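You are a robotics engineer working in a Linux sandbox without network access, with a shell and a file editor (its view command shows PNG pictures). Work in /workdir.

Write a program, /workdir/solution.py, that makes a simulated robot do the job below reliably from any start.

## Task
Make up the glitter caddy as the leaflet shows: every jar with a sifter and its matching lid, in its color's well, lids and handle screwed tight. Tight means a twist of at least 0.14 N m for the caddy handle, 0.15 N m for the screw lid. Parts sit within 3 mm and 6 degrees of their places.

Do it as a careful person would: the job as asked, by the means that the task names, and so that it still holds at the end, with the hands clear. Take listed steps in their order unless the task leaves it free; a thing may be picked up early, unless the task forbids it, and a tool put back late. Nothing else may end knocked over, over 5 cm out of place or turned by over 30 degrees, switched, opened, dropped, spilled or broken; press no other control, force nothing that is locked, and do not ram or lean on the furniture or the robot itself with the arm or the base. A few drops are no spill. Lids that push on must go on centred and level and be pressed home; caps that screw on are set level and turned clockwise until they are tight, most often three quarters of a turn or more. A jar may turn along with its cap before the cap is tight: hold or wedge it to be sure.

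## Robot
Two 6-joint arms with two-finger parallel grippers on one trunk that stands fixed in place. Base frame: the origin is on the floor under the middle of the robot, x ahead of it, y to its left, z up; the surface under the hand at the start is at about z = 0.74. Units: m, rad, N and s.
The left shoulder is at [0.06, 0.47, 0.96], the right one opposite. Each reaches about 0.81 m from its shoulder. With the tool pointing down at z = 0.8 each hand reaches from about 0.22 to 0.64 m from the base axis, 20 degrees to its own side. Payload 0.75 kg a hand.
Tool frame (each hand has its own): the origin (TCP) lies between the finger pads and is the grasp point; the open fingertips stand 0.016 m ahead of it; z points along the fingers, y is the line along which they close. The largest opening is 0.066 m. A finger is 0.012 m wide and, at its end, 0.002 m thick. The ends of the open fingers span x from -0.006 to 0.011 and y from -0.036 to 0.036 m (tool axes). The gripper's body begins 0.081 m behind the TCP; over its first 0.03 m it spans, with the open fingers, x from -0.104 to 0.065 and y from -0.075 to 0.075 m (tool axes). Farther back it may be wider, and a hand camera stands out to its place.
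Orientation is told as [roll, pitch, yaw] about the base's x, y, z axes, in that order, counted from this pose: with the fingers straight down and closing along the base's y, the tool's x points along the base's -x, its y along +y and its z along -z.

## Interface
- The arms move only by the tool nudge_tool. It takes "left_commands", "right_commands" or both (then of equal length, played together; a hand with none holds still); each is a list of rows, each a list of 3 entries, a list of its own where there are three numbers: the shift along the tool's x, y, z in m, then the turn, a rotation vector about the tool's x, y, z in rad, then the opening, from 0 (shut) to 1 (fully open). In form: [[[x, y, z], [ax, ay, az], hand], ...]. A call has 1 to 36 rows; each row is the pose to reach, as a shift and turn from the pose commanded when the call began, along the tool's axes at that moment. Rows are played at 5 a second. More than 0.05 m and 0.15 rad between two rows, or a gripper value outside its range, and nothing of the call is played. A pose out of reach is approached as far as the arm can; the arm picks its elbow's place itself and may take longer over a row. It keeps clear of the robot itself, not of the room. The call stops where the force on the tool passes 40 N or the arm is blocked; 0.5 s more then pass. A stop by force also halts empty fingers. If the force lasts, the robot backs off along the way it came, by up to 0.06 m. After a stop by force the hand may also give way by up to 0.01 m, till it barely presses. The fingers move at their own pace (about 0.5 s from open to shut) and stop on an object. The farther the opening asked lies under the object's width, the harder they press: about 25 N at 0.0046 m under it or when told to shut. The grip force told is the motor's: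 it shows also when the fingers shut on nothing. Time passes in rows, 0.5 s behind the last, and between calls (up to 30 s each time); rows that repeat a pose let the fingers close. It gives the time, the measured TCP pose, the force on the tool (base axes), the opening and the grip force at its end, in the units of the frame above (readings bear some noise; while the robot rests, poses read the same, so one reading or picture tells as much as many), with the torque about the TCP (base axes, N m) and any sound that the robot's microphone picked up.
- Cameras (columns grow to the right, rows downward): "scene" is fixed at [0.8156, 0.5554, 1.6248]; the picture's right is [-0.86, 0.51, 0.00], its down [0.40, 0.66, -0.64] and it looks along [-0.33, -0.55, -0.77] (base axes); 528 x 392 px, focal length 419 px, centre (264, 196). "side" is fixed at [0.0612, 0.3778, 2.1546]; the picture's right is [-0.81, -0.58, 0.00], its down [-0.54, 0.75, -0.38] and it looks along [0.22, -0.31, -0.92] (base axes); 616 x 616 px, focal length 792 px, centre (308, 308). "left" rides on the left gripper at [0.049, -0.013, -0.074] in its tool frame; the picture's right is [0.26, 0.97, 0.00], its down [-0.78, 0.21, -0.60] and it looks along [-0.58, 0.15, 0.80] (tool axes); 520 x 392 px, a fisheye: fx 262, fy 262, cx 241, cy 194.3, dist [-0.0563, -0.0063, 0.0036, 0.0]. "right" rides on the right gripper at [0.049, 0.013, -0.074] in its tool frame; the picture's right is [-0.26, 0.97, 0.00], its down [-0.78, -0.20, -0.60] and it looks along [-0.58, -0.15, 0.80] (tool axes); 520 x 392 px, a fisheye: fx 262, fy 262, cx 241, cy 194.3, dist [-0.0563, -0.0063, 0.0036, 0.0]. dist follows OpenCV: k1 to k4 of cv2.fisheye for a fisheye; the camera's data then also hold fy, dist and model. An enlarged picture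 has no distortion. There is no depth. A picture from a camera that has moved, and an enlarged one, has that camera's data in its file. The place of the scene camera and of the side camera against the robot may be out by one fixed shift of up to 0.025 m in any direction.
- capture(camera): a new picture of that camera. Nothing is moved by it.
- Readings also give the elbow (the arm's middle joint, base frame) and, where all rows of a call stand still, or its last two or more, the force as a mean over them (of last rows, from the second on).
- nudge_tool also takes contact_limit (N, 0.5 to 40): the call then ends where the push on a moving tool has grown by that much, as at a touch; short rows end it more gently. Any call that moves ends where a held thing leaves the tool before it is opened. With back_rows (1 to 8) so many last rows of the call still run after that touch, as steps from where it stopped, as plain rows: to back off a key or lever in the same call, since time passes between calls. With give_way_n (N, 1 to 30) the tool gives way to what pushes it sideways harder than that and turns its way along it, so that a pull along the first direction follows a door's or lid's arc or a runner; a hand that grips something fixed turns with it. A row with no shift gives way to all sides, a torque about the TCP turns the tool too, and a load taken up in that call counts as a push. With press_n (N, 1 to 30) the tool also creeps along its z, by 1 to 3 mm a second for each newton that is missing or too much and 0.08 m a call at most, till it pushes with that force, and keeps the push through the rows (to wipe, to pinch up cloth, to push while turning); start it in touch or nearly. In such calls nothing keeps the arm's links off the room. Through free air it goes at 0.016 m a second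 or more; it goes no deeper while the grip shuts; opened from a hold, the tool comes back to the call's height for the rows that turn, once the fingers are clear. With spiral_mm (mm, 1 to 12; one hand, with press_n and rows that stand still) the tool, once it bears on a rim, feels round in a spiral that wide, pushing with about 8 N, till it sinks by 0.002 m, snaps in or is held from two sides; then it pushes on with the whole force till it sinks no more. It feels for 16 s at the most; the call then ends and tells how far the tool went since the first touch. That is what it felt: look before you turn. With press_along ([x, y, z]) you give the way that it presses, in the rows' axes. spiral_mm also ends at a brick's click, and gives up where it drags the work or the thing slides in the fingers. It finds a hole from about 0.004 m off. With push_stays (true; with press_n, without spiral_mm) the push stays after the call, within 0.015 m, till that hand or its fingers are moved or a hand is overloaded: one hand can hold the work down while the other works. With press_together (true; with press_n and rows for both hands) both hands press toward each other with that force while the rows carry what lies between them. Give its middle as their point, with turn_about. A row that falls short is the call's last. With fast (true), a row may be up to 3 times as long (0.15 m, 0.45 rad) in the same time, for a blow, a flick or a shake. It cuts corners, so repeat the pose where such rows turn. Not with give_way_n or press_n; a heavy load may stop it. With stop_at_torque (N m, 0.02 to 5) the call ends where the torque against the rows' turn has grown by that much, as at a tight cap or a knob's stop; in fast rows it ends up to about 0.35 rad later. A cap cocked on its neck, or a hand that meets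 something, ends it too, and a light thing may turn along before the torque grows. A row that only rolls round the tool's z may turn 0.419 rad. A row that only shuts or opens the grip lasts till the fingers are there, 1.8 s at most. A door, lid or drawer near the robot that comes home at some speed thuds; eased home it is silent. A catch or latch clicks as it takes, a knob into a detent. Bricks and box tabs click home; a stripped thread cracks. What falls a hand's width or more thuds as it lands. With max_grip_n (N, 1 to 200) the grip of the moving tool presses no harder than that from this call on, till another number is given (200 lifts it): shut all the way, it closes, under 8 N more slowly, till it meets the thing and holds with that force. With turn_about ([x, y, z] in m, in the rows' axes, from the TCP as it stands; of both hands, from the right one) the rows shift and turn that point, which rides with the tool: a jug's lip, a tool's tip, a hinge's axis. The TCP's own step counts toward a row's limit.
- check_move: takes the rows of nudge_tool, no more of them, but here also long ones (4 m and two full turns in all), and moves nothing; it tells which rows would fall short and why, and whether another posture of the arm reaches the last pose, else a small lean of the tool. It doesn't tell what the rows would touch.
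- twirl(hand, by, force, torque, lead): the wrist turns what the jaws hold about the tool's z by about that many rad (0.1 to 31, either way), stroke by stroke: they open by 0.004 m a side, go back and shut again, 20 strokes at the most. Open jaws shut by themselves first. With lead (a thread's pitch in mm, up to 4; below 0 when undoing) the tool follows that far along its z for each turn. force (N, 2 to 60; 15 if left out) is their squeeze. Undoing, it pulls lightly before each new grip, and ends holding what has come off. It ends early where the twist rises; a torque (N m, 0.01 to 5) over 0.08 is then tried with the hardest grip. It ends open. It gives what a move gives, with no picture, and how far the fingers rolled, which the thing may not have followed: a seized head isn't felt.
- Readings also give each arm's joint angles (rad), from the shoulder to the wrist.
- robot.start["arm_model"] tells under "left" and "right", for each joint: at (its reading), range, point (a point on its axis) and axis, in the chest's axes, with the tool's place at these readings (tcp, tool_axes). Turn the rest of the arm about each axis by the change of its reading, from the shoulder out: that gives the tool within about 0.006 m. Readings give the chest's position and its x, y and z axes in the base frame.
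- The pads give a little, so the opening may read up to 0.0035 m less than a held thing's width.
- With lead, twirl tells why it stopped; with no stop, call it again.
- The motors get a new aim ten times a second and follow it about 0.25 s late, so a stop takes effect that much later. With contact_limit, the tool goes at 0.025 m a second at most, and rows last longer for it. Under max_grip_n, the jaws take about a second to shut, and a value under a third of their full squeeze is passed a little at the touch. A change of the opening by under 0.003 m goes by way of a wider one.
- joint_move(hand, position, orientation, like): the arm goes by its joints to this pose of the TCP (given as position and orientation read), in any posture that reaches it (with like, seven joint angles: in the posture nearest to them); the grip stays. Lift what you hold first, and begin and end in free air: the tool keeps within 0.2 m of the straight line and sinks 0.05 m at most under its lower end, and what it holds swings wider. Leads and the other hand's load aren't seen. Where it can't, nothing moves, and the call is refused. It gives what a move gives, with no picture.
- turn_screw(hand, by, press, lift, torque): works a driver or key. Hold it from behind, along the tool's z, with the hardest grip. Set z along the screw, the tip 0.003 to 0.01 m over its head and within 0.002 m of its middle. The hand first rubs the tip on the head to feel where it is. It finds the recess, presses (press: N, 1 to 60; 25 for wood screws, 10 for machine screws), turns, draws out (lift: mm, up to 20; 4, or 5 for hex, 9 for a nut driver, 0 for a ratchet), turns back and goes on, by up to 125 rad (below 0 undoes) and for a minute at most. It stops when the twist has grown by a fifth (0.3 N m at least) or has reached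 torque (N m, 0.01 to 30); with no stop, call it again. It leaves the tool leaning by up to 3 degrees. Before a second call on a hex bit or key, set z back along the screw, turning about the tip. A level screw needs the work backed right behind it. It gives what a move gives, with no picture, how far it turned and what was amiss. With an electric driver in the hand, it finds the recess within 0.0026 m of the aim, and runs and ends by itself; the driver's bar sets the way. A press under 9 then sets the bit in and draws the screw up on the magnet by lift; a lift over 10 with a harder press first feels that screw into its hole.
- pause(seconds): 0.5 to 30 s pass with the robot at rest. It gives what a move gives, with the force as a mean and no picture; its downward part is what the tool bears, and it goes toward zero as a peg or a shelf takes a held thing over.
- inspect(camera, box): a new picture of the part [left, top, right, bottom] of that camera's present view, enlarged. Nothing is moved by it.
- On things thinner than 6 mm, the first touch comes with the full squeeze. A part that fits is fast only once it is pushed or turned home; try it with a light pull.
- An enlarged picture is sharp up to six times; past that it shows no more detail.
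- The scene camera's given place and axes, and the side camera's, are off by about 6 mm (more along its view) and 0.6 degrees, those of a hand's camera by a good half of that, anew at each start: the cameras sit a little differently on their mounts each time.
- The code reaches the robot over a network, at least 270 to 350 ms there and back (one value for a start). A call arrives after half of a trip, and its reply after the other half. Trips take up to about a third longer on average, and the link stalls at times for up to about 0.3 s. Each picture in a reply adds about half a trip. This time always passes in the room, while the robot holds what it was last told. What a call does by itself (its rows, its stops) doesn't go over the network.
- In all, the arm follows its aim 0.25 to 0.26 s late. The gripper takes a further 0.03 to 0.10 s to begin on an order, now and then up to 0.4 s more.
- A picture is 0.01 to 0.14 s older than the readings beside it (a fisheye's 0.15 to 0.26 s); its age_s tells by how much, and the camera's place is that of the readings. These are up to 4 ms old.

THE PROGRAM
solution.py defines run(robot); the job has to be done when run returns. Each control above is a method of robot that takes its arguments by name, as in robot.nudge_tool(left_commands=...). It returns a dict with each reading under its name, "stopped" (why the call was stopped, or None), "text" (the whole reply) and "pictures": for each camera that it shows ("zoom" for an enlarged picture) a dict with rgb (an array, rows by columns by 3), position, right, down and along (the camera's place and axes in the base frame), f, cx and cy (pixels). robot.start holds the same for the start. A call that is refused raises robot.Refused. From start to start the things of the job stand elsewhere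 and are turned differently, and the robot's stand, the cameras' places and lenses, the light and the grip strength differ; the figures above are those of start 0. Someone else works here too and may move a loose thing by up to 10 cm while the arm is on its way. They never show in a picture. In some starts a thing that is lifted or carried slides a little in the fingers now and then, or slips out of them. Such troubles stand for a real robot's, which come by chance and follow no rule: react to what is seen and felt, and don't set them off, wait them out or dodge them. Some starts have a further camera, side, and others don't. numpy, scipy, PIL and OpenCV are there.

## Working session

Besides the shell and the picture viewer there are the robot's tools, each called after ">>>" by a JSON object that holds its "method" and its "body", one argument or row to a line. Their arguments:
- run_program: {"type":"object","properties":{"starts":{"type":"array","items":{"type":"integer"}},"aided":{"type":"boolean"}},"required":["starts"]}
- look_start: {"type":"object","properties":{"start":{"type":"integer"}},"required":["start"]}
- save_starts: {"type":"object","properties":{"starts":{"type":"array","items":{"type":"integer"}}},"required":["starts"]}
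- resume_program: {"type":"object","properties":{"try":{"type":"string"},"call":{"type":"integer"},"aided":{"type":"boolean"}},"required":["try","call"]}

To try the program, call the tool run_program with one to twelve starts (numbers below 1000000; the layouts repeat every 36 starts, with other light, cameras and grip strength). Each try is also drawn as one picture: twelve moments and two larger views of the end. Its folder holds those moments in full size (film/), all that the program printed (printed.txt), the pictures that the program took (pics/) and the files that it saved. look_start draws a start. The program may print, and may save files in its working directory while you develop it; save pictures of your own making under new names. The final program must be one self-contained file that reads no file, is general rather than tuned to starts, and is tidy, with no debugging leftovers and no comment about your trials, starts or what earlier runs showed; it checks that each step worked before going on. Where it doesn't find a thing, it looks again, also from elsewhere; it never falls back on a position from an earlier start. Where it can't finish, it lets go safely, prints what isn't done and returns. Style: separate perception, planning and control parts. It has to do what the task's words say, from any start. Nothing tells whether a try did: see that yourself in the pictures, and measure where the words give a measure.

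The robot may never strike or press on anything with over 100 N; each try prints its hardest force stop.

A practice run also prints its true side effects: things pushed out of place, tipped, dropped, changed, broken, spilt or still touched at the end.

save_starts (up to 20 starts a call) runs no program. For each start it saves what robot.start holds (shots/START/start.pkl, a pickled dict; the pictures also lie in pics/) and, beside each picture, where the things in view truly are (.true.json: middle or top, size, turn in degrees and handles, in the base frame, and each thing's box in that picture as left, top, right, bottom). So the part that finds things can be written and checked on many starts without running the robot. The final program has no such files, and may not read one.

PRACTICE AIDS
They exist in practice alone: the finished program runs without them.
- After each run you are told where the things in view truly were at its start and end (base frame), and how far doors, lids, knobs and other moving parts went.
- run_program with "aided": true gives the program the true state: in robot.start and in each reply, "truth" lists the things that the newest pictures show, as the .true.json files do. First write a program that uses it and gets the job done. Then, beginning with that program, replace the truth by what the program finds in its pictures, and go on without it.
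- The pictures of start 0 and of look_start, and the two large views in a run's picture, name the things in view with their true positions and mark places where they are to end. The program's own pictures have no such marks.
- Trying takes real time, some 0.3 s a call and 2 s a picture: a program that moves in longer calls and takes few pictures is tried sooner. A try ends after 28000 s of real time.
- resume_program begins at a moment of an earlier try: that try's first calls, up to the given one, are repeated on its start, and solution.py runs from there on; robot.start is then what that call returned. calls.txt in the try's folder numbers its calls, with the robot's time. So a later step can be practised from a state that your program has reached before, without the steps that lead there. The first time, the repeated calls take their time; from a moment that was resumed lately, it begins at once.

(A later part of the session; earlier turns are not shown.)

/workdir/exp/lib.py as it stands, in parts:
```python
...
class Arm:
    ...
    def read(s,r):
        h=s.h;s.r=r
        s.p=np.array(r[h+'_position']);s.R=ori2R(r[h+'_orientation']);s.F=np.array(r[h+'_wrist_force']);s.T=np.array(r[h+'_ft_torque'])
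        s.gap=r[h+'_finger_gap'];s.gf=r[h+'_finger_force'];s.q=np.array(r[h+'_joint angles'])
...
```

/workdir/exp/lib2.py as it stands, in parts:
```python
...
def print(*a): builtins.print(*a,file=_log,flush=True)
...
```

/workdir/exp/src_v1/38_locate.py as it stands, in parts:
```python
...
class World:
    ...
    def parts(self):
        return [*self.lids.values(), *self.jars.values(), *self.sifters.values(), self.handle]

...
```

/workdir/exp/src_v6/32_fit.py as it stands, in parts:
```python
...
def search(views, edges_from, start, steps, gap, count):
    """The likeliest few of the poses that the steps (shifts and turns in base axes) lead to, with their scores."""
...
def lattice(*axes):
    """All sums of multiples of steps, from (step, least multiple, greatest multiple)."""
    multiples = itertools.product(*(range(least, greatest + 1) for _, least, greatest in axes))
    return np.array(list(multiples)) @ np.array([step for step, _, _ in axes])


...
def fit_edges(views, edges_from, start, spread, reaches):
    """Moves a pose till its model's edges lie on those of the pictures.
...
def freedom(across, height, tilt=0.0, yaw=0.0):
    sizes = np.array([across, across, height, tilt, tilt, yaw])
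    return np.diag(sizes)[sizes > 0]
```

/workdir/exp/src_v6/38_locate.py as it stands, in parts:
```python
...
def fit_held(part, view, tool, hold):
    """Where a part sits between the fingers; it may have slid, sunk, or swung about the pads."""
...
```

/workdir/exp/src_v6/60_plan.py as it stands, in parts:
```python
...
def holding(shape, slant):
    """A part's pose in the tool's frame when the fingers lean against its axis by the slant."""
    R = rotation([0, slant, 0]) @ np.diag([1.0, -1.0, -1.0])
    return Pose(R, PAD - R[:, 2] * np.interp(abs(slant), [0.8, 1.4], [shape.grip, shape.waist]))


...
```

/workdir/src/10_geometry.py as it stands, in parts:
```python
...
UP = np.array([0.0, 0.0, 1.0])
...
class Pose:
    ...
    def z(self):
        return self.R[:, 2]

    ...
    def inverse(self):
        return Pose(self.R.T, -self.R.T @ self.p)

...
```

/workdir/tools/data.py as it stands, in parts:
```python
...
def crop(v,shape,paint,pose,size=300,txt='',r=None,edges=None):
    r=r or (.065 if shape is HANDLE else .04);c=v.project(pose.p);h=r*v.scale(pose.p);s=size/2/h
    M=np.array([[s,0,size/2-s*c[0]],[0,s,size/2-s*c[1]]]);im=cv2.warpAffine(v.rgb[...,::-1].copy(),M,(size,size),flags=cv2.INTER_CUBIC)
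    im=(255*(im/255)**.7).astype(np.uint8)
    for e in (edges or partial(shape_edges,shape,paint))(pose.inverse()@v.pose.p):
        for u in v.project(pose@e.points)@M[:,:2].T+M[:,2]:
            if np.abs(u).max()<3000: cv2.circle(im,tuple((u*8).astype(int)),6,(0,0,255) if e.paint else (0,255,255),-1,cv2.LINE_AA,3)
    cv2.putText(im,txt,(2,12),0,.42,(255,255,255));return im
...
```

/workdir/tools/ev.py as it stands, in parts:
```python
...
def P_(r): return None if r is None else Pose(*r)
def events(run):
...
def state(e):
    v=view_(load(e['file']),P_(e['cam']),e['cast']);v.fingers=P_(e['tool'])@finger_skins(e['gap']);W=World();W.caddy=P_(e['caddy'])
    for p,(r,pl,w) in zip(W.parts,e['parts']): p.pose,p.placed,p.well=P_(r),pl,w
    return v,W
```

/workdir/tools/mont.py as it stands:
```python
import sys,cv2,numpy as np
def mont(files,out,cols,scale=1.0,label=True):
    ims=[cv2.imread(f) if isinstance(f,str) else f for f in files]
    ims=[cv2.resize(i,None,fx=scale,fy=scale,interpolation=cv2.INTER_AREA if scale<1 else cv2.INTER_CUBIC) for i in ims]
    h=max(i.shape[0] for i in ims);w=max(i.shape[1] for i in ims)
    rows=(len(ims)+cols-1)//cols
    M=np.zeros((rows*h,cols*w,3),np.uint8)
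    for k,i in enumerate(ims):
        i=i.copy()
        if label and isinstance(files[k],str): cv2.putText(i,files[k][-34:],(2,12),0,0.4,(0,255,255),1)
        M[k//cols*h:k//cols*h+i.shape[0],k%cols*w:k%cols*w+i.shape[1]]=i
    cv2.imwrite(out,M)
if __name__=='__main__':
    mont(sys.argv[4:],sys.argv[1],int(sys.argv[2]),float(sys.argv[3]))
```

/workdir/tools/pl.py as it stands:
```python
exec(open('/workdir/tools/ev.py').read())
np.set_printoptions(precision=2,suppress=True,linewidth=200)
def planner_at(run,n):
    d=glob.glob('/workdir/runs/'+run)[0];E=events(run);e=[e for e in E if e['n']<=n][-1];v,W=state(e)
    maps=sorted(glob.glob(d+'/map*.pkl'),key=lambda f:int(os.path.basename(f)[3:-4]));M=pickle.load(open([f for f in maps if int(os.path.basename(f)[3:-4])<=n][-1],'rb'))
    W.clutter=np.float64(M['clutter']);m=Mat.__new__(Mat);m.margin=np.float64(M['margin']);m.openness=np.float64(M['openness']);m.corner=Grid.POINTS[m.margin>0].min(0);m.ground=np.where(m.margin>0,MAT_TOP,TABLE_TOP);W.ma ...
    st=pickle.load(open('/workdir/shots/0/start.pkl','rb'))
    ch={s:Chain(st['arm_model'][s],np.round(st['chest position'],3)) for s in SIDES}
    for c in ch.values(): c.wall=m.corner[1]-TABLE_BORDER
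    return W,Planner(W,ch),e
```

View /workdir/runs/048_start743/film.png

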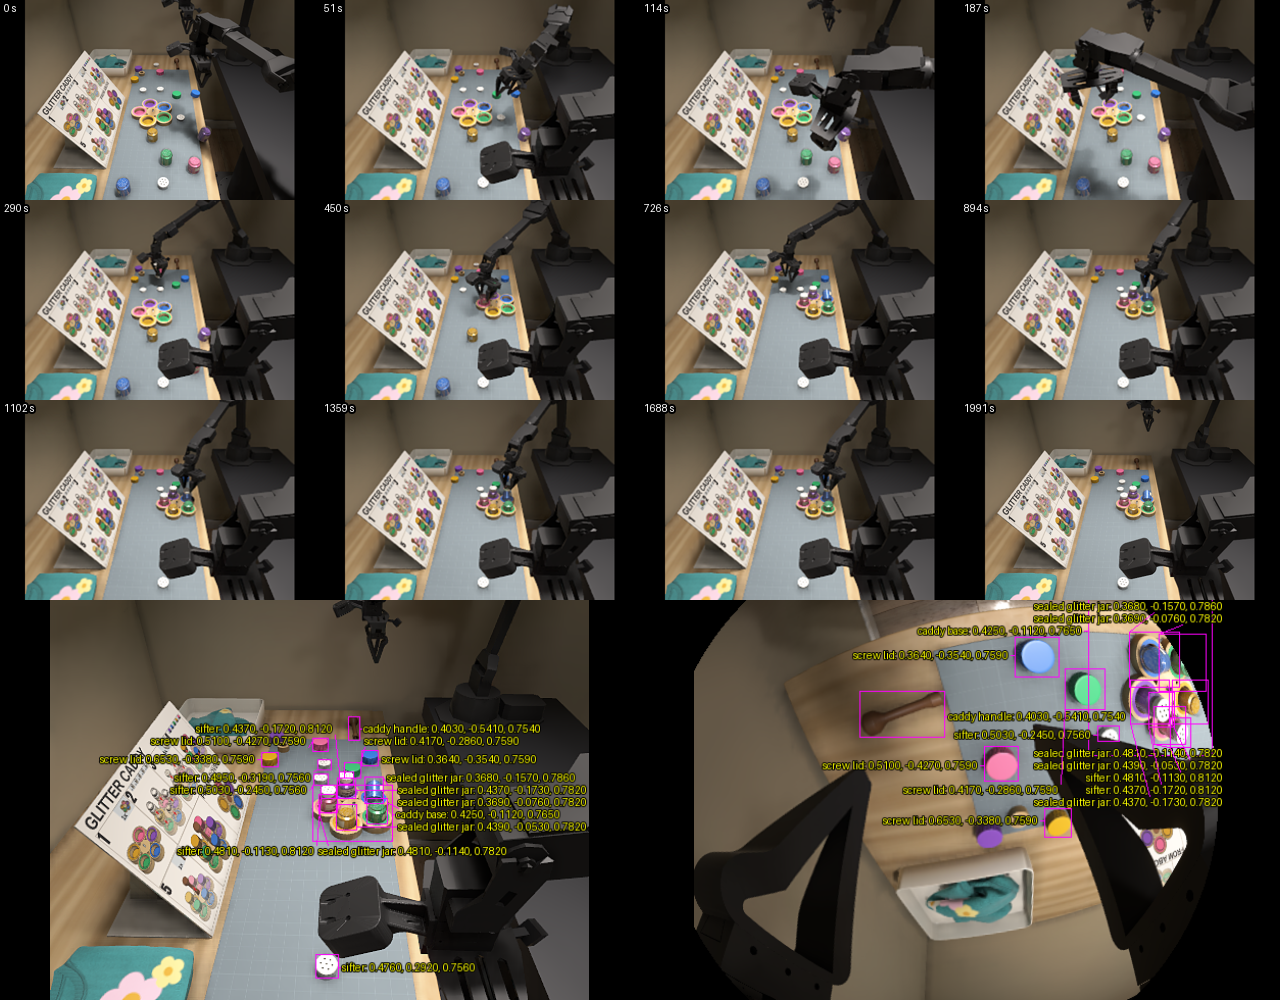

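```bash
cd /workdir && awk '/PICK t456/,/PICK t582/' runs/048_start743/log.txt | cut -c1-190
```

```text
PICK t456 blue jar for the blue well [597.  319.9 777.7] ax[0. 0.] left cost 0.4/0.9 slant 38 gap 63 seat
  #238 nudge r 13  t460 [ 360.9 -469.8 1017.8] q6 0.01 F [7 0 1] Tz 0.00 gap 54.6/0  
  #239 nudge l 12  t464 [573.  279.7 837.1] q6 -1.82 F [-8  6  1] Tz -0.10 gap 66.0/0  
  #240 zoom ['pick', 'spot']
 spot sup 0.27 vis 1.00 [596.4 318.7 778.4] ax[-0.3  0.2] 
  #241 nudge l 4  t466 [582.4 294.4 818.8] q6 -1.83 F [ 1 -1  3] Tz 0.14 gap 63.0/0  
  #242 nudge l 4  t468 [589.6 309.5 794.9] q6 -1.85 F [0 0 3] Tz 0.22 gap 63.0/0  
  #243 nudge l 2  t469 [590.1 310.6 792. ] q6 -1.84 F [-5  2  2] Tz 0.13 gap 63.0/0  
  #244 nudge l 2  t470 [591.2 310.7 792. ] q6 -1.84 F [-8  4  3] Tz 0.14 gap 63.0/0  
 lined [-2.1 -2.7  2.7]
  #245 nudge l 3  t472 [593.3 313.  788.6] q6 -1.84 F [-8  4  3] Tz 0.18 gap 63.0/0  
  #246 nudge l 2  t474 [594.9 313.2 788.5] q6 -1.84 F [-1 -2  4] Tz 0.20 gap 42.6/33  
  #247 nudge l 6  t476 [592.2 313.1 842.2] q6 -1.76 F [ 3 -1 -6] Tz -0.13 gap 42.6/33  
  #248 zoom ['pick', 'check_hold']
 hold sup 0.77 vis 0.75 grip pt [-3.7 -0.1 12.7] ax [35.6  0.1] [598.1 322.3 831.3] ax[-1.1 -1.5] 
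  #249 nudge l 16  t481 [357.8 -79.4 876.7] q6 -0.21 F [  6 -11  -4] Tz 0.01 gap 42.6/33  
  #250 nudge l 4  t483 [333.2 -98.  860.4] q6 -0.11 F [-1  4  1] Tz 0.02 gap 42.6/33  
  #251 zoom ['insert', '_bring_over']
 hold sup 0.53 vis 0.79 grip pt [ 1.7 -0.4 30.8] ax [47.1  0.4] [ 340.9 -112.   831.3] ax[  6.2 -10.2] 
  #252 nudge l 5  t485 [350.2 -71.2 867.9] q6 1.03 F [ 6 -8 -6] Tz -0.12 gap 42.6/33  
  #253 zoom ['insert', '_bring_over']
 hold sup 0.43 vis 0.87 grip pt [-9.5 -0.8 30.7] ax [47.3  0.8] [357.2 -98.7 851.4] ax[ 0.8 -0.8] 
  #254 nudge l 5  t488 [365.4 -59.2 866.2] q6 1.47 F [-6  6  1] Tz 0.19 gap 42.6/33  
  #255 zoom ['insert', '_bring_over']
 hold sup 0.40 vis 0.82 grip pt [-9.3 -0.8 30.4] ax [47.1  0.8] [364.7 -87.7 849.1] ax[ 0.6 -0.4] 
 caddy sup 0.79 vis 0.51 step [-1.1  2.5  0.  -0. ] 
  #256 nudge l 6  t491 [ 366.1 -116.   859.3] q6 1.22 F [-6  8  1] Tz 0.16 gap 42.6/33  
  #257 nudge l 4  t492 [ 365.3 -118.3  824.8] q6 1.32 F [-1  3  2] Tz -0.20 gap 42.6/33  
  #258 nudge l 2  t494 [ 364.9 -118.2  820.3] q6 1.33 F [-6  8  4] Tz 0.08 gap 42.6/33  
  #259 nudge l 2  t495 [ 367.8 -118.6  821.1] q6 1.34 F [-5  8  3] Tz -0.03 gap 42.6/32  
  #260 nudge l 3  t497 [ 367.6 -117.4  817.9] q6 1.34 F [-1  4  2] Tz 0.17 gap 42.6/33  
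  #261 nudge l 2  t498 [ 365.4 -118.   817. ] q6 1.33 F [-3  4  2] Tz 0.15 gap 42.6/33  
  #262 nudge l 2  t499 [ 365.  -118.3  817.5] q6 1.35 F [-3  4  2] Tz 0.03 gap 42.6/33  
  #263 nudge l 2  t501 [ 367.3 -118.8  816.7] q6 1.35 F [-5  8  3] Tz 0.03 gap 42.6/33  
 lined [ 0.9 -0.2 -0.1]
  #264 nudge l 4  t502 [ 368.5 -119.5  812.4] q6 1.37 F [-1  2  3] Tz -0.19 gap 42.6/32  
  #265 nudge l 6  t504 [ 369.3 -120.9  809.3] q6 1.41 F [-1  3  8] Tz -0.18 gap 42.6/33  
  #266 nudge l 5  t506 [ 364.6 -117.3  818.9] q6 1.34 F [  8 -10  -7] Tz 0.15 gap 42.6/33  
  #267 nudge l 5  t508 [363.5 -57.6 861.7] q6 1.49 F [ 5 -7 -5] Tz 0.09 gap 42.6/33  
  #268 zoom ['insert', '_bring_over']
 hold sup 0.50 vis 0.80 grip pt [-10.2  -0.5  30. ] ax [47.1  0.9] [362.8 -86.3 845.5] ax[-0.1 -0.6] 
 caddy sup 0.79 vis 0.50 step [-0.5 -0.2  0.  -0.1] 
  #269 nudge l 6  t511 [ 365.6 -115.3  854.1] q6 1.23 F [-6  8  1] Tz 0.15 gap 42.6/33  
  #270 nudge l 4  t513 [ 365.5 -118.5  825.6] q6 1.34 F [-2  3  3] Tz -0.20 gap 42.6/33  
 lined [-0.1 -0.1  9.7]
  #271 nudge l 6  t515 [ 364.7 -118.5  809.3] q6 1.38 F [-3  6  3] Tz -0.21 gap 42.6/33  
  #272 nudge l 5  t517 [ 367.4 -122.3  809.2] q6 1.41 F [-4  6 10] Tz -0.20 gap 42.6/33  
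  #273 nudge l 5  t519 [ 363.  -116.9  817.2] q6 1.33 F [ 7 -9 -7] Tz 0.04 gap 42.6/32  
  #274 nudge l 5  t521 [361.5 -56.8 859.9] q6 1.49 F [ 7 -8 -5] Tz -0.12 gap 42.6/32  
  #275 zoom ['insert', '_bring_over']
 hold sup 0.49 vis 0.78 grip pt [-10.4  -0.4  29.8] ax [46.8  0.9] [360.9 -85.8 844.1] ax[ 0.4 -0.3] 
 caddy sup 0.76 vis 0.44 step [0.4 0.1 0.  0.1] 
  #276 nudge l 6  t524 [ 366.6 -115.9  853. ] q6 1.22 F [-6  8  2] Tz 0.16 gap 42.6/33  
  #277 nudge l 4  t525 [ 367.1 -117.9  824.4] q6 1.30 F [-3  6  2] Tz -0.19 gap 42.6/33  
  #278 nudge l 3  t527 [ 366.4 -117.9  820.3] q6 1.31 F [-5  7  3] Tz -0.17 gap 42.6/33  
  #279 nudge l 2  t528 [ 368.1 -120.1  822.4] q6 1.35 F [-1  2  3] Tz -0.17 gap 42.6/33  
  #280 nudge l 3  t530 [ 367.7 -117.8  817.7] q6 1.32 F [-7  7  2] Tz 0.20 gap 42.6/33  
  #281 nudge l 3  t531 [ 367.3 -118.3  816.9] q6 1.33 F [ 2 -2  0] Tz -0.19 gap 42.6/33  
 lined [0.2 0.4 1. ]
  #282 nudge l 5  t533 [ 367.  -117.6  809. ] q6 1.35 F [-2  4  5] Tz -0.17 gap 42.6/33  
  #283 nudge l 5  t535 [ 368.2 -121.1  808.6] q6 1.38 F [-5  6 10] Tz -0.18 gap 42.3/32  
  #284 nudge l 5  t537 [ 365.2 -116.8  817.7] q6 1.32 F [  6 -10  -7] Tz 0.17 gap 42.3/32  
  #285 nudge l 5  t539 [362.4 -57.8 860. ] q6 1.48 F [ 6 -8 -5] Tz 0.04 gap 42.3/33  
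  #286 zoom ['insert', '_bring_over']
 hold sup 0.46 vis 0.85 grip pt [ 1.2 -0.7 25.8] ax [50.9  0.9] [361.9 -74.9 838.2] ax[ 0.1 -4.7] 
  #287 nudge l 3  t541 [367.  -66.  868.3] q6 1.60 F [-4  4  3] Tz -0.04 gap 42.3/33  
  #288 zoom ['insert', '_bring_over']
 hold sup 0.50 vis 0.78 grip pt [-1.5  0.  17.9] ax [43.7  0.6] [367.2 -81.6 855.4] ax[0.1 6.7] 
  #289 nudge l 5  t544 [346.4 -73.8 859.1] q6 0.83 F [ 6 -8 -5] Tz -0.10 gap 42.3/32  
  #290 zoom ['insert', '_bring_over']
 hold sup 0.37 vis 0.79 grip pt [-1.4  0.1 18. ] ax [44.   0.6] [350.  -86.2 844. ] ax[ 0.4 -1. ] 
 caddy sup 0.85 vis 0.48 step [-0.4  0.4  0.  -0.3] 
  #291 nudge l 6  t546 [ 360.5 -130.2  851.6] q6 0.58 F [-5 10  1] Tz 0.07 gap 42.3/32  
  #292 nudge l 4  t548 [ 361.7 -133.7  825.5] q6 0.66 F [-2  2  3] Tz -0.10 gap 42.3/32  
  #293 nudge l 4  t550 [ 359.6 -131.5  818.5] q6 0.67 F [ 0 -1  2] Tz -0.16 gap 42.3/33  
  #294 nudge l 2  t551 [ 359.7 -131.2  815.5] q6 0.67 F [-2  4  3] Tz -0.08 gap 42.3/33  
  #295 nudge l 2  t552 [ 360.6 -132.2  816.3] q6 0.67 F [-4  8  2] Tz 0.01 gap 42.3/33  
  #296 nudge l 1  t554 [ 361.  -132.1  816.3] q6 0.67 F [-5  9  2] Tz 0.07 gap 42.3/33  
  #297 nudge l 2  t555 [ 362.1 -133.3  817.2] q6 0.66 F [-4  7  2] Tz -0.01 gap 42.3/32  
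  #298 nudge l 4  t557 [ 359.6 -131.2  811.6] q6 0.70 F [-4  5  2] Tz 0.11 gap 42.3/32  
 lined [-1.6  1.9 -3.4]
  #299 nudge l 3  t558 [ 360.1 -131.3  807.6] q6 0.69 F [-4  6  4] Tz -0.13 gap 42.3/33  
  #300 nudge l 5  t560 [ 363.2 -135.6  807.6] q6 0.70 F [-5  7  9] Tz -0.09 gap 42.3/32  
  #301 nudge l 5  t562 [ 359.2 -130.7  817.2] q6 0.66 F [ 7 -9 -6] Tz 0.17 gap 42.3/33  
  #302 nudge l 5  t564 [341.2 -75.1 859.1] q6 0.84 F [ 5 -9 -5] Tz -0.14 gap 42.3/33  
  #303 zoom ['insert', '_bring_over']
 hold sup 0.43 vis 0.96 grip pt [ 1.7  0.1 34.4] ax [48.8  0.4] [347.4 -96.4 830. ] ax[ 1.2 -5.4] 
  #304 nudge l 5  t567 [367.2 -60.4 875.5] q6 1.50 F [-6  5  1] Tz 0.13 gap 42.3/33  
  #305 zoom ['insert', '_bring_over']
 hold sup 0.40 vis 0.99 grip pt [ 9.1 -0.  37.5] ax [48.3  0.6] [367.3 -82.5 840.7] ax[0.6 0.1] 
  #306 nudge l 3  t569 [363.8 -63.2 880.2] q6 1.45 F [ 2 -2 -6] Tz -0.06 gap 42.3/32  
  #307 zoom ['insert', '_bring_over']
 hold sup 0.37 vis 1.00 grip pt [ 8.8  0.1 37.6] ax [47.6  0.7] [364.2 -85.2 845.6] ax[0.2 0.2] 
 caddy sup 0.85 vis 0.46 step [ 0.3 -0.7  0.   0.2] 
  #308 nudge l 6  t572 [ 363.6 -123.9  873.2] q6 1.16 F [-6  8  1] Tz 0.17 gap 42.3/32  
  #309 nudge l 4  t573 [ 365.1 -125.8  844.8] q6 1.25 F [0 0 2] Tz -0.17 gap 42.3/33  
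  #310 nudge l 3  t575 [ 364.5 -126.9  839.9] q6 1.28 F [0 1 3] Tz -0.19 gap 42.3/32  
 lined [-0.1 -0.4  5. ]
  #311 nudge l 5  t577 [ 364.7 -127.5  831. ] q6 1.31 F [0 0 2] Tz -0.20 gap 42.3/32  
  #312 nudge l 6  t579 [ 364.4 -124.7  813.3] q6 1.33 F [-2  4  2] Tz 0.08 gap 42.3/33  
 inserted [-0.7  1.3 -3.7] 
  #313 nudge l 2  t580 [ 364.2 -124.8  813. ] q6 1.33 F [1 0 2] Tz -0.17 gap 55.5/0  
  #314 nudge l 6  t582 [ 363.  -123.4  868. ] q6 1.18 F [ 3 -6 -6] Tz 0.16 gap 55.5/0  
  #315 zoom ['set_in', '_finish']
 caddy sup 0.82 vis 0.39 step [-0.1 -0.2  0.  -0. ] 
 measure jar sup 0.41 vis 1.00 [ 1.7 -4.3 -0. ] ax[0.3 0.5] 
STEP #315 transfer jar for the gold well
PICK t582 gold jar for the gold well [519.2  98.  776.6] ax[0. 0.] left cost 0.1/0.4 slant 20 gap 63 seat
```

```bash
cd /workdir && cat tools/pk.py tools/ev.py tools/st.py; python tools/pk.py 380 "048_start743#240,248,251,253,255,268,286,288,290,303,307,315"
```

```text
exec(open('/workdir/tools/ev.py').read())
size=int(sys.argv[1]);ims=[];C={}
for a in sys.argv[2:]:
    run,ns=a.split('#')
    E=C.setdefault(run,None) or events(run);C[run]=E
    for n in map(int,ns.split(',')):
        e=min(E,key=lambda e:abs(e['n']-n));v,W=state(e);im=(255*(bgr(v,size/v.width)/255)**.75).astype(np.uint8);cv2.putText(im,'%s %d %s'%(run[4:],e['n'],e['who'][-1]),(2,12),0,.45,(0,255,255));ims.append(im)
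mont(ims,'view/a.png',min(len(ims),1530//size))
exec(open('/workdir/tools/data.py').read())
def P_(r): return None if r is None else Pose(*r)
def events(run):
    d=glob.glob('/workdir/runs/'+run)[0];E=pickle.load(open(d+'/events.pkl','rb'))
    fs=sorted([f for f in glob.glob(d+'/pics/*_zoom.png')],key=lambda f:int(os.path.basename(f).split('_')[0]))
    byn={int(os.path.basename(f).split('_')[0]):f for f in fs}
    fs=fs[len(fs)==len(E)+1:]
    if len(fs)==len(E):
        for e,f in zip(E,fs): e['file']=f
    else: print('pictures',len(fs),'events',len(E))
    return E
def state(e):
    v=view_(load(e['file']),P_(e['cam']),e['cast']);v.fingers=P_(e['tool'])@finger_skins(e['gap']);W=World();W.caddy=P_(e['caddy'])
    for p,(r,pl,w) in zip(W.parts,e['parts']): p.pose,p.placed,p.well=P_(r),pl,w
    return v,W
exec(open('/workdir/tools/pl.py').read())
class _UU(pickle.Unpickler):
    def persistent_load(s, k): return None if k[0] == 'robot' else globals()[k[1]] if k[0] == 'glob' else np.load(s.folder + '/' + k[1])['a']
def job_at(run,n):
    folder='/workdir/runs/'+run;u=_UU(open('%s/state%s.pkl'%(folder,n),'rb'));u.folder=folder;return u.load()[0]
def show(T): return T and '%s cost %.1f/%.1f slant %.0f gap %.0f z %s -> %s'%(T.grasp.side,T.grasp.cost,T.cost,np.degrees(T.grasp.slant),T.grasp.gap*1000,T.grasp.tool.z,'seat' if T.seats else (T.goal.p,T.goal.z))
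```

View /workdir/view/a.png

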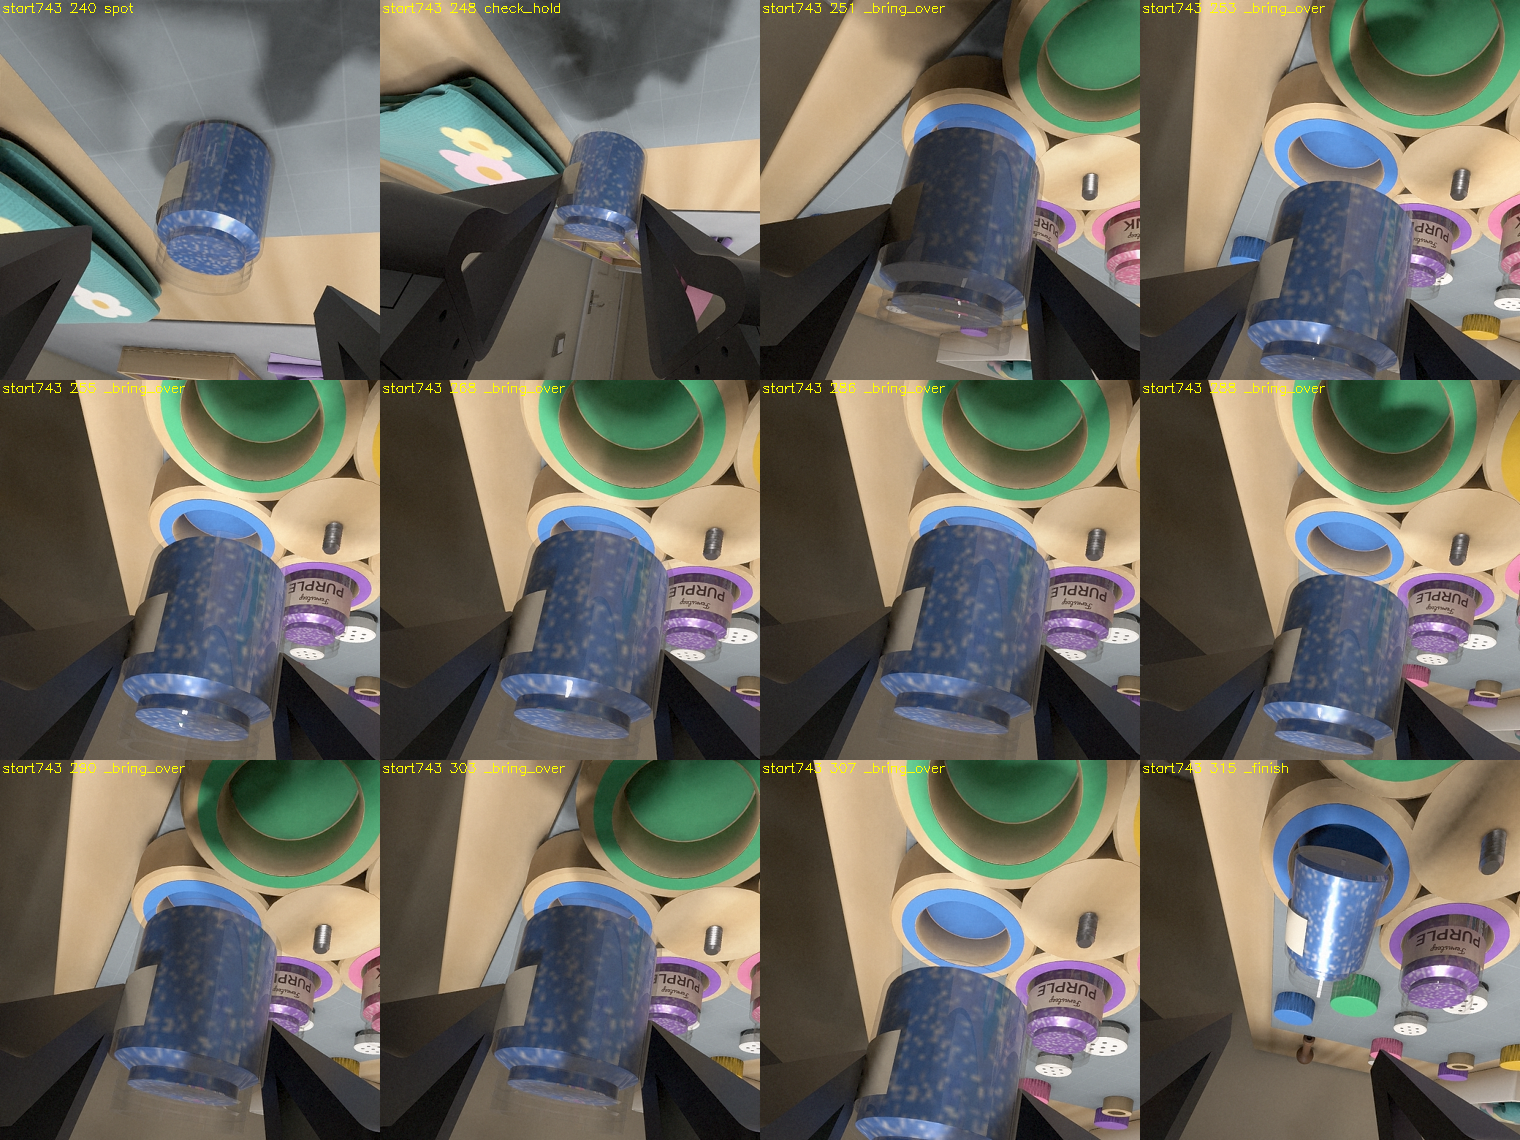

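```bash
cd /workdir && cat tools/data.py | head -80; cat tools/dev.py; ls tools
```

```text
exec(open('/workdir/tools/dev.py').read())
def dataset(s,run='021'):
    d='/workdir/runs/%s_start%d'%(run,s);D=pickle.load(open(d+'/data.pkl','rb'))
    fs=sorted(glob.glob(d+'/pics/*.png'));fs=[f for f in fs if '/000_' not in f]
    fs=fs[len(fs)-len(D):]
    for e,f in zip(D,fs):
        c=load(f);assert norm(c['position']-e['told'])<1e-3,(f,c['position'],e['told'])
        e['pic']=c;e['view']=View(c,Pose(e['R'],e['p']));e['file']=f
    return D
import time
from functools import partial
def balance(D):
    for a in (0,1):
        idx=[i for i,d in enumerate(D) if d['tag']=='survey'];k=idx[4];part=D[:k] if a==0 else D[k:];o=[]
        for d in part:
            if d['tag']=='survey':
                A,B=d['view'].chroma;v=d['view'];m=(np.abs(A+.08)<.08)&(np.abs(B+.06)<.12)&(v.rgb.min(2)>80)&(v.rgb.max(2)<190)
                if m.sum()>9000:o.append((np.median(A[m]),np.median(B[m])))
        c=np.median(o,0)-MAT_CHROMA
        for d in part: d['view'].cast=np.float32(c)
def ident(truth):
    out=[];nj=nl=0
    for t in truth:
        n=t['name']
        if 'jar' in n: out.append((JAR,COLOURS[nj],t));nj+=1
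        elif 'lid' in n: out.append((LID,COLOURS[nl],t));nl+=1
        elif n=='sifter': out.append((SIFTER,'white',t))
        elif 'handle' in n: out.append((HANDLE,'brown',t))
    return out
def crop(v,shape,paint,pose,size=300,txt='',r=None,edges=None):
    r=r or (.065 if shape is HANDLE else .04);c=v.project(pose.p);h=r*v.scale(pose.p);s=size/2/h
    M=np.array([[s,0,size/2-s*c[0]],[0,s,size/2-s*c[1]]]);im=cv2.warpAffine(v.rgb[...,::-1].copy(),M,(size,size),flags=cv2.INTER_CUBIC)
    im=(255*(im/255)**.7).astype(np.uint8)
    for e in (edges or partial(shape_edges,shape,paint))(pose.inverse()@v.pose.p):
        for u in v.project(pose@e.points)@M[:,:2].T+M[:,2]:
            if np.abs(u).max()<3000: cv2.circle(im,tuple((u*8).astype(int)),6,(0,0,255) if e.paint else (0,255,255),-1,cv2.LINE_AA,3)
    cv2.putText(im,txt,(2,12),0,.42,(255,255,255));return im
def worldmap(W,extra=()):
    H=W.heights();im=np.zeros(Grid.SHAPE+(3,),np.uint8);im[:]=(120,170,200);im[W.mat.margin>0]=(150,140,130)
    m=W.clutter>0;im[m]=cv2.applyColorMap(np.uint8(np.clip((W.clutter-.745)/.2,0,1)*255),cv2.COLORMAP_JET)[m]
    im[H>.75]=(255,255,255);im=cv2.resize(im,None,fx=1.5,fy=1.5,interpolation=cv2.INTER_NEAREST);im=im[::-1,::-1].copy()
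    def px(p): i,j=Grid.index(np.array(p));return (int((479-j)*1.5),int((269-i)*1.5))
    for p in W.parts:
        if p.pose: cv2.putText(im,p.paint[:2]+p.shape.name[0].upper(),tuple(np.add(px(p.pose.p),(-11,4))),0,.38,(0,0,0))
    for p in extra: cv2.circle(im,px(p),2,(0,0,255),-1)
    return im
import sys,glob,json,pickle,os
sys.path.insert(0,'/workdir/tools')
for _f in sorted(glob.glob('/workdir/src/*.py')): exec(compile(open(_f).read(),_f,'exec'))
from mont import mont
np.set_printoptions(precision=2,suppress=True,linewidth=200)
_View=View
def view_(c,pose,cast=(0,0)): v=View(c).recast(np.array(cast));v.pose=pose;return v
def load(f):
    c=json.load(open(f.replace('.png','.json')));c['rgb']=cv2.imread(f)[...,::-1].copy()
    for k in ('position','right','down','along'): c[k]=np.array(c[k])
    return c
def dots(im,uv,col=(0,0,255),s=1,r=1):
    for u,v in uv:
        if np.isfinite(u+v) and abs(u)<5000 and abs(v)<5000: cv2.circle(im,(int(((u+.5)*s-.5)*8),int(((v+.5)*s-.5)*8)),r*6,col,-1,cv2.LINE_AA,3)
    return im
def bgr(v,s=1): return cv2.resize(v.rgb[...,::-1].astype(np.uint8),None,fx=s,fy=s,interpolation=cv2.INTER_CUBIC)
a1.py
a3.py
b2.py
b3.py
b4.py
b5.py
b6.py
b7.py
b8.py
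bench.py
body.py
body2.py
bs.py
cal.py
cal2.py
cases.py
clut.py
colstat.py
data.py
dev.py
ed.py
ev.py
f1.py
f2.py
flip.py
g1.py
g2.py
h1.py
h2.py
j1.py
j2.py
jar.py
kin.py
last.py
lay.py
map.py
mark.sh
mont.py
mv.py
ortho.py
p1.py
p2.py
pick.py
pickstat.py
pk.py
pl.py
pnp0.py
refind.py
relyaw.py
s1.py
s2.py
seatstat.py
show.py
spy.py
st.py
sv.py
t1.py
t2.py
t3.py
t4.py
t5.py
t_caddy.py
t_caddy2.py
tune.py
twstat.py
unused.py
zstat.py
```

```bash
cd /workdir && cat > exp/h743.py <<'EOF'
exec(open('/workdir/tools/ev.py').read())
E=events('048_start743');ims=[]
for n in (248,251,253,268,288,307):
    e=[e for e in E if e['n']==n][0];v,W=state(e);part=W.parts[e['load']];tool=P_(e['tool']);hold=P_(e['hold'])
    f=fit_held(part,v,tool,hold)
    def txt(f):
        h=tool.inverse()@f.pose;return '%.2f g%s a%.0f'%(f.support,np.round(h@(UP*part.shape.grip)*1000),np.degrees(math.atan2(-h.z[0],-h.z[2])))
    ims.append(crop(v,part.shape,part.paint,f.pose,380,'%d '%n+txt(f),r=.05))
    best=[]
    for sl in np.radians(np.arange(-20,90,8)):
        st=tool@holding(part.shape,sl)
        steps=lattice((np.r_[tool.R[:,0]*.003,0,0,0],-7,7),(np.r_[tool.R[:,2]*.003,0,0,0],-7,9))
        for sc,p in search([v],part.edges,st,steps,.001,2):
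            best.append(fit_edges([v],part.edges,p,freedom(.002,.002,.06,.06),(.005,.0035,.002)))
    best.sort(key=lambda f:-f.worth)
    print(n,txt(f),'|',*[txt(b)+' ;' for b in best[:3]])
    ims.append(crop(v,part.shape,part.paint,best[0].pose,380,'wide '+txt(best[0]),r=.05))
mont(ims,'view/a.png',4)
EOF
python exp/h743.py
```

```text
248 0.77 g[-4. -0. 13.] a36 | 0.74 g[-3. -0. 12.] a36 ; 0.63 g[ 0. -1.  8.] a37 ; 0.62 g[-2. -0. 13.] a29 ;
251 0.53 g[ 2. -0. 31.] a47 | 0.54 g[ 2. -0. 31.] a45 ; 0.53 g[ 2.  0. 33.] a39 ; 0.54 g[ 5. -1. 17.] a30 ;
253 0.43 g[-9. -1. 31.] a47 | 0.67 g[-3. -0. 12.] a36 ; 0.63 g[ 0. -0.  9.] a38 ; 0.61 g[-0. -1.  4.] a29 ;
268 0.50 g[-10.  -1.  30.] a47 | 0.64 g[-3.  0. 12.] a38 ; 0.43 g[-4.  1. 21.] a54 ; 0.40 g[-2.  0. 20.] a45 ;
288 0.50 g[-2.  0. 18.] a44 | 0.73 g[-4. -0. 13.] a40 ; 0.64 g[ 0. -0.  8.] a41 ; 0.53 g[-3. -0. 14.] a32 ;
307 0.37 g[ 9.  0. 38.] a48 | 0.41 g[-1.  0. 17.] a51 ; 0.38 g[-3.  1. 30.] a45 ; 0.33 g[17. -1. 33.] a28 ;
```

View /workdir/view/a.png

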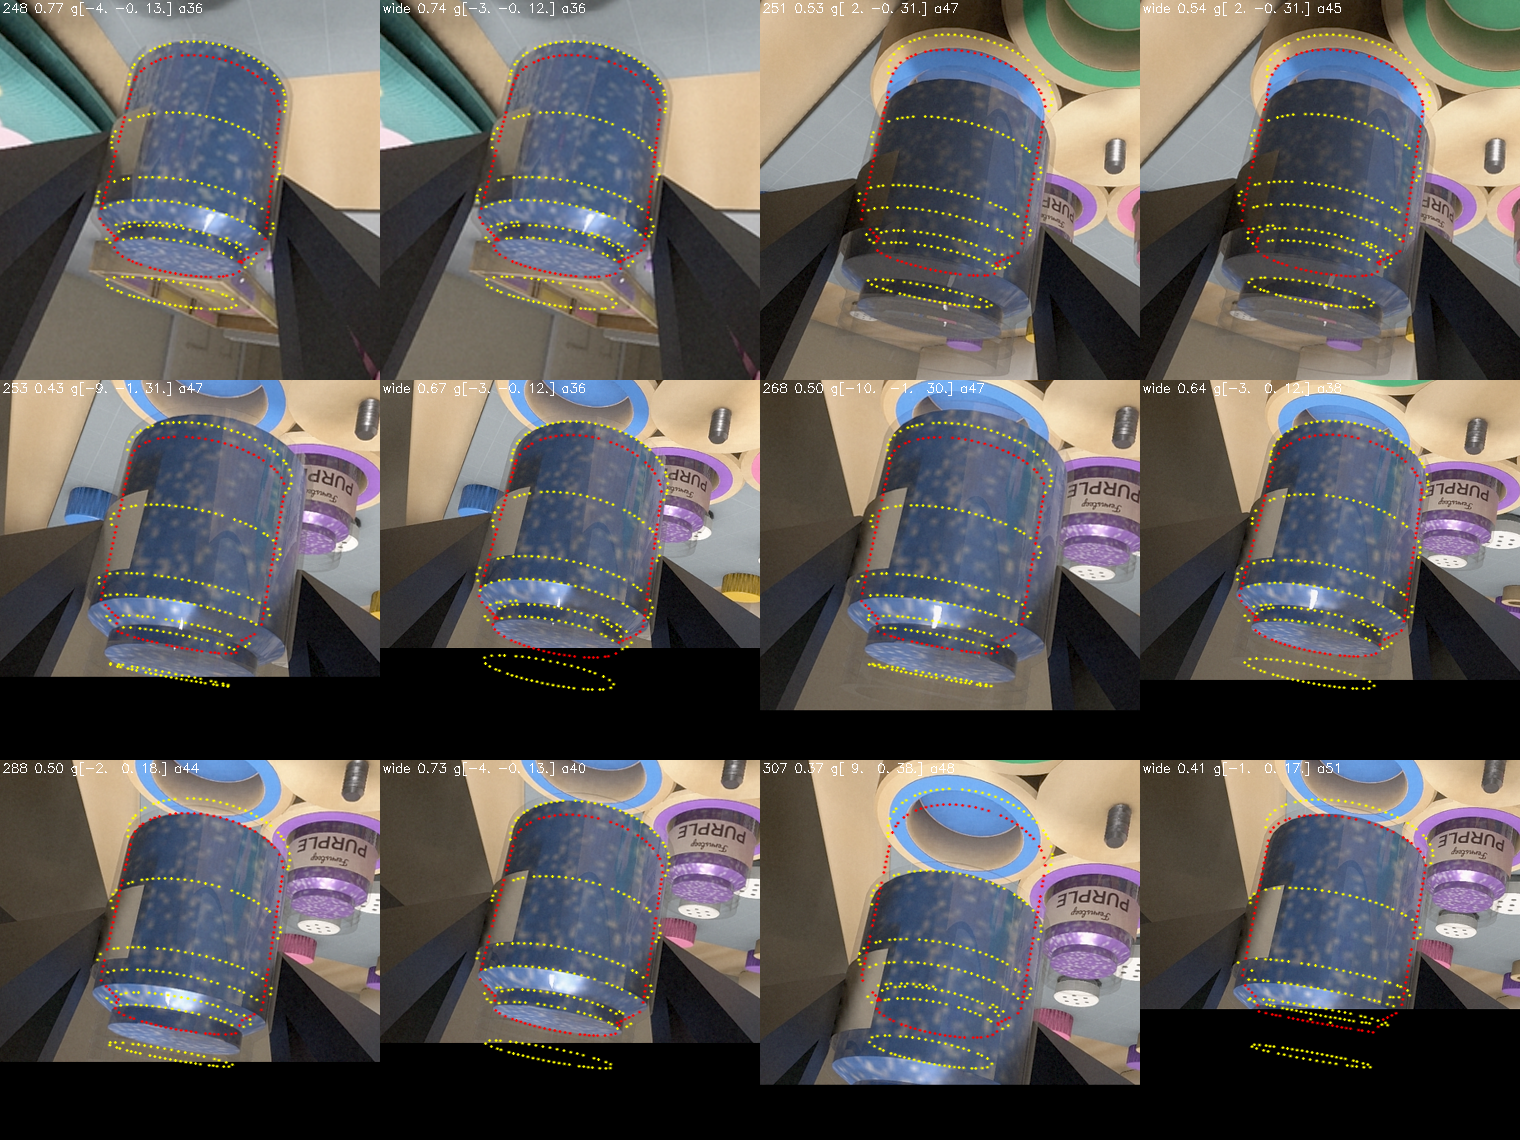

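```bash
cd /workdir && grep -h "measure jar" runs/04[78]_*/log.txt | cut -c1-80 | sort -k4 -n | awk '{printf "%s | ", substr($0,18)} NR%3==0{print ""}'; echo; awk '/SETBACK #523/,/PICK t946/' runs/048_start743/log.txt | grep -v nudge | cut -c1-150; cat > exp/s743.py <<'EOF'
exec(open('/workdir/tools/ev.py').read())
E=events('048_start743')
for e in E:
    if 520<e['n']<545: print(e['n'],e['who'][-2:],[None if p[0] is None else np.round(p[0][1]*1000) for p in e['parts'][10:15]])
EOF
python exp/s743.py
```

```text
0.41 vis 0.97 [0.3 0.3 0.3] ax[ 0.3 -1. ]  | 0.41 vis 1.00 [ 1.7 -4.3 -0. ] ax[0.3 0.5]  | 0.56 vis 0.99 [ 0.3  0.9 -0.3] ax[ 0.1 -0.5]  | 
0.60 vis 1.00 [-0.   0.2 -1.3] ax[-0.6 -0.1]  | 0.63 vis 0.95 [-1.4  1.2  1.1] ax[ 0.8 -1.2]  | 0.65 vis 0.89 [-0.4 -0.1  0.4] ax[ 0.2 -0.1]  | 
0.65 vis 1.00 [ 0.4 -1.5 -1.3] ax[-0.2 -0.1]  | 0.66 vis 1.00 [ 1.   1.  -0.9] ax[-0.6 -0.1]  | 0.67 vis 1.00 [ 0.7  0.3 -0.8] ax[-0.7 -0.3]  | 
0.67 vis 1.00 [ 1.3 -1.  -1.8] ax[-0.6  0.5]  | 0.67 vis 1.00 [ 2.  -1.  -1.8] ax[-0.6 -0.3]  | 0.68 vis 1.00 [ 0.2 -1.7  1.6] ax[0.2 0.1]  | 
0.69 vis 1.00 [ 0.9 -0.3  0.5] ax[-0.3  0.2]  | 0.69 vis 1.00 [-0.   0.1  1. ] ax[0.7 0.1]  | 0.70 vis 0.96 [-0.6 -0.4 -0.2] ax[ 0.2 -0.2]  | 
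0.70 vis 1.00 [0.2 0.4 0.7] ax[-0.2  0.3]  | 0.71 vis 1.00 [-0.1 -0.2 -1.2] ax[-0.   0.3]  | 0.71 vis 1.00 [-0.8  0.5  0.2] ax[-0.1 -0.3]  | 
0.71 vis 1.00 [1.1 0.  0.9] ax[-0.2 -0.2]  | 0.72 vis 0.95 [ 0.3  0.9 -0.1] ax[-0.2 -0.3]  | 0.76 vis 0.87 [-3.  -1.2  2.3] ax[2.  0.5]  | 
0.77 vis 1.00 [-0.2 -1.   0.4] ax[0.1 0.4]  | 0.78 vis 1.00 [ 0.  -0.1 -1.3] ax[-0.6  0. ]  | 0.79 vis 0.93 [ 0.1 -0.1 -0.1] ax[-0.3  0. ]  | 
0.80 vis 0.86 [-0.2 -0.5 -0.8] ax[0.1 0.3]  | 0.80 vis 0.88 [-0.1 -0.3 -0.4] ax[-0.1 -0.5]  | 0.80 vis 0.98 [ 0.5 -0.1  0.5] ax[-0.1  0. ]  | 
0.80 vis 1.00 [ 1.1  0.7 -0.2] ax[-0.3 -0.1]  | 0.81 vis 0.91 [-0.5 -1.  -0.4] ax[ 0.3 -0.4]  | 0.81 vis 0.91 [-1.6  2.1  1.6] ax[ 0.8 -1.6]  | 
0.81 vis 1.00 [ 0.3  0.2 -0.5] ax[-0.3 -0.4]  | 0.81 vis 1.00 [ 1.7 -1.2  0.2] ax[-0.4  0.3]  | 0.81 vis 1.00 [-0.3  0.6  0.8] ax[-0.5  0.2]  | 
0.82 vis 1.00 [ 1.2 -1.5  0.9] ax[0.1 0.6]  | 0.83 vis 0.98 [ 0.7 -2.1  0.2] ax[-0.3 -0.1]  | 0.83 vis 1.00 [-0.6  0.1 -0.1] ax[-0.6  0. ]  | 
0.84 vis 1.00 [-0.8  1.4  0.9] ax[-0.1  0.2]  | 0.84 vis 1.00 [1.1 1.  1.2] ax[-0.4  0.1]  | 0.85 vis 1.00 [ 0.5 -1.  -1.5] ax[-0.2  0. ]  | 
0.85 vis 1.00 [-0.3  0.5 -0.8] ax[-0.4  0.1]  | 0.86 vis 0.95 [-0.1 -0.  -0.5] ax[0.1 0.4]  | 0.86 vis 0.96 [-0.5 -2.  -0.6] ax[-0.6  0.2]  | 
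0.86 vis 1.00 [ 0.2  0.1 -0.2] ax[-0.5 -0.1]  | 0.86 vis 1.00 [0.4 0.6 0.6] ax[ 0.2 -0.2]  | 0.87 vis 0.96 [-0.9 -0.3  0.2] ax[0.1 0.1]  | 
0.88 vis 0.90 [-0.  -0.4  0. ] ax[ 0.1 -0.2]  | 0.89 vis 1.00 [ 1.  -0.2 -2. ] ax[-0.5  0.4]  | 0.90 vis 1.00 [ 0.2 -1.6  0. ] ax[ 0.1 -0.3]  | 
0.91 vis 0.87 [ 0.2  0.6 -1. ] ax[-0.  -0.7]  | 0.91 vis 0.95 [ 1.4 -0.3  0.4] ax[0.2 0.1]  | 0.92 vis 1.00 [ 0.4 -0.6  0.7] ax[-0.5 -0.3]  | 
0.92 vis 1.00 [ 0.5  0.3 -0.7] ax[-0.5 -0.2]  | 0.93 vis 1.00 [-0.  -0.9  0.8] ax[0.1 0.2]  | 0.95 vis 1.00 [ 0.8  0.3 -0.2] ax[ 0.2 -0.2]  | 
0.96 vis 1.00 [ 0.8 -1.2  0.3] ax[-0.2 -0.1]  | 0.96 vis 1.00 [ 0.9  0.2 -0.1] ax[-0.3  0.1]  | 0.99 vis 1.00 [1.  0.2 0.6] ax[ 0.2 -0.3]  | 
0.99 vis 1.00 [1.6 0.2 0.4] ax[-0.3 -0.1]  | 1.00 vis 1.00 [-0.4 -0.  -0.4] ax[ 0.1 -0.1]  | 1.10 vis 1.00 [1.1 0.7 0.6] ax[0.2 0.2]  | 

SETBACK #523 the sifter for the blue well sits badly in the fingers sup 0.89 vis 0.68
STEP #523 _recover sifter for the blue well
  #525 zoom ['clear', 'check_hold']
 hold sup 0.91 vis 0.69 grip pt [-3.5 -0.5  9.2] ax [28.8  0.3] [ 373.  -144.1  851.6] ax[6.8 7.5] 
  #528 zoom ['put_down', '_bring_over']
 hold sup 0.80 vis 0.70 grip pt [-3.9 -0.4 10.8] ax [25.9  0.9] [ 490.5 -316.4  799.9] ax[1.6 1.7] 
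  #533 zoom ['put_down', 'spot']
 spot sup 0.49 vis 0.50 [ 494.4 -316.6  756.9] ax[-0.3 -0.6] 
  #536 zoom ['find_caddy_again', 'look']
 caddy sup 0.83 vis 1.00 step [0.2 0.3 0.  0.1] 
  #538 zoom ['_views_round', 'look']
  #540 zoom ['_views_round', 'look']
  #542 zoom ['_views_round', 'look']
  # loose white sifter 0.25 vis 1.0 [ 509.4 -129.5  763.5] ax[ 4.  -6.3  6.7]
  # loose white sifter 0.20 vis 1.4 [ 229.3 -105.8  758.1] ax[10.   0.   0.3]
  # loose white sifter 0.49 vis 0.9 [270.7 -64.3 758.2] ax[9.9 1.1 0.9]
  # loose white sifter 0.48 vis 0.9 [ 247.  -272.9  756.4] ax[-0.  -8.2  5.7]
  # loose white sifter 0.31 vis 0.5 [764.6 509.6 748.4] ax[0. 0.]
  # loose white sifter 0.40 vis 1.0 [470.  303.5 761.4] ax[ -6.7 -26.6]
  # loose white sifter 0.98 vis 3.0 [ 435.2 -170.9  812.4] ax[0. 0.]
  # loose white sifter 0.58 vis 2.0 [ 477.4 -111.5  813.4] ax[0. 0.]
  # loose white sifter 0.28 vis 3.0 [ 346.3 -158.5  809.9] ax[-10.   -0.9   0.4]
  # loose white sifter 0.22 vis 2.7 [345.2 -64.4 793.6] ax[-10.    0.3   0.2]
ROUND blue lid [ 363.6 -352.5  759.5] ax[-0.4 -0.1] 
ROUND white sifter None 
STEP #542 transfer sifter for the blue well
PICK t946 white sifter for the blue well [ 494.4 -316.6  756.9] ax[-0.3 -0.6] right cost 0.0/0.0 slant 0 gap 54 seat
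523 ['insert', '_bring_over'] [array([ 435., -171.,  812.]), array([471., 293., 758.]), array([ 376., -141.,  838.]), array([ 501., -243.,  757.]), array([ 478., -112.,  812.])]
525 ['clear', 'check_hold'] [array([ 435., -171.,  812.]), array([471., 293., 758.]), array([ 373., -144.,  852.]), array([ 501., -243.,  757.]), array([ 478., -112.,  812.])]
528 ['put_down', '_bring_over'] [array([ 435., -171.,  812.]), array([471., 293., 758.]), array([ 491., -315.,  801.]), array([ 501., -243.,  757.]), array([ 478., -112.,  812.])]
533 ['put_down', 'spot'] [array([ 435., -171.,  812.]), array([471., 293., 758.]), array([ 491., -321.,  756.]), array([ 501., -243.,  757.]), array([ 478., -112.,  812.])]
536 ['find_caddy_again', 'look'] [array([ 435., -171.,  812.]), array([471., 293., 758.]), array([ 494., -317.,  757.]), array([ 501., -243.,  757.]), array([ 478., -112.,  812.])]
538 ['_views_round', 'look'] [array([ 435., -171.,  812.]), array([471., 293., 758.]), array([ 494., -317.,  757.]), array([ 501., -243.,  757.]), array([ 478., -111.,  812.])]
540 ['_views_round', 'look'] [array([ 435., -171.,  812.]), array([471., 293., 758.]), array([ 494., -317.,  757.]), array([ 501., -243.,  757.]), array([ 478., -111.,  812.])]
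542 ['_views_round', 'look'] [array([ 435., -171.,  812.]), array([471., 293., 758.]), array([ 494., -317.,  757.]), array([ 501., -243.,  757.]), array([ 478., -111.,  812.])]
544 ['pick', 'spot'] [array([ 435., -171.,  812.]), None, array([ 494., -317.,  757.]), array([ 501., -243.,  757.]), array([ 478., -111.,  812.])]
```

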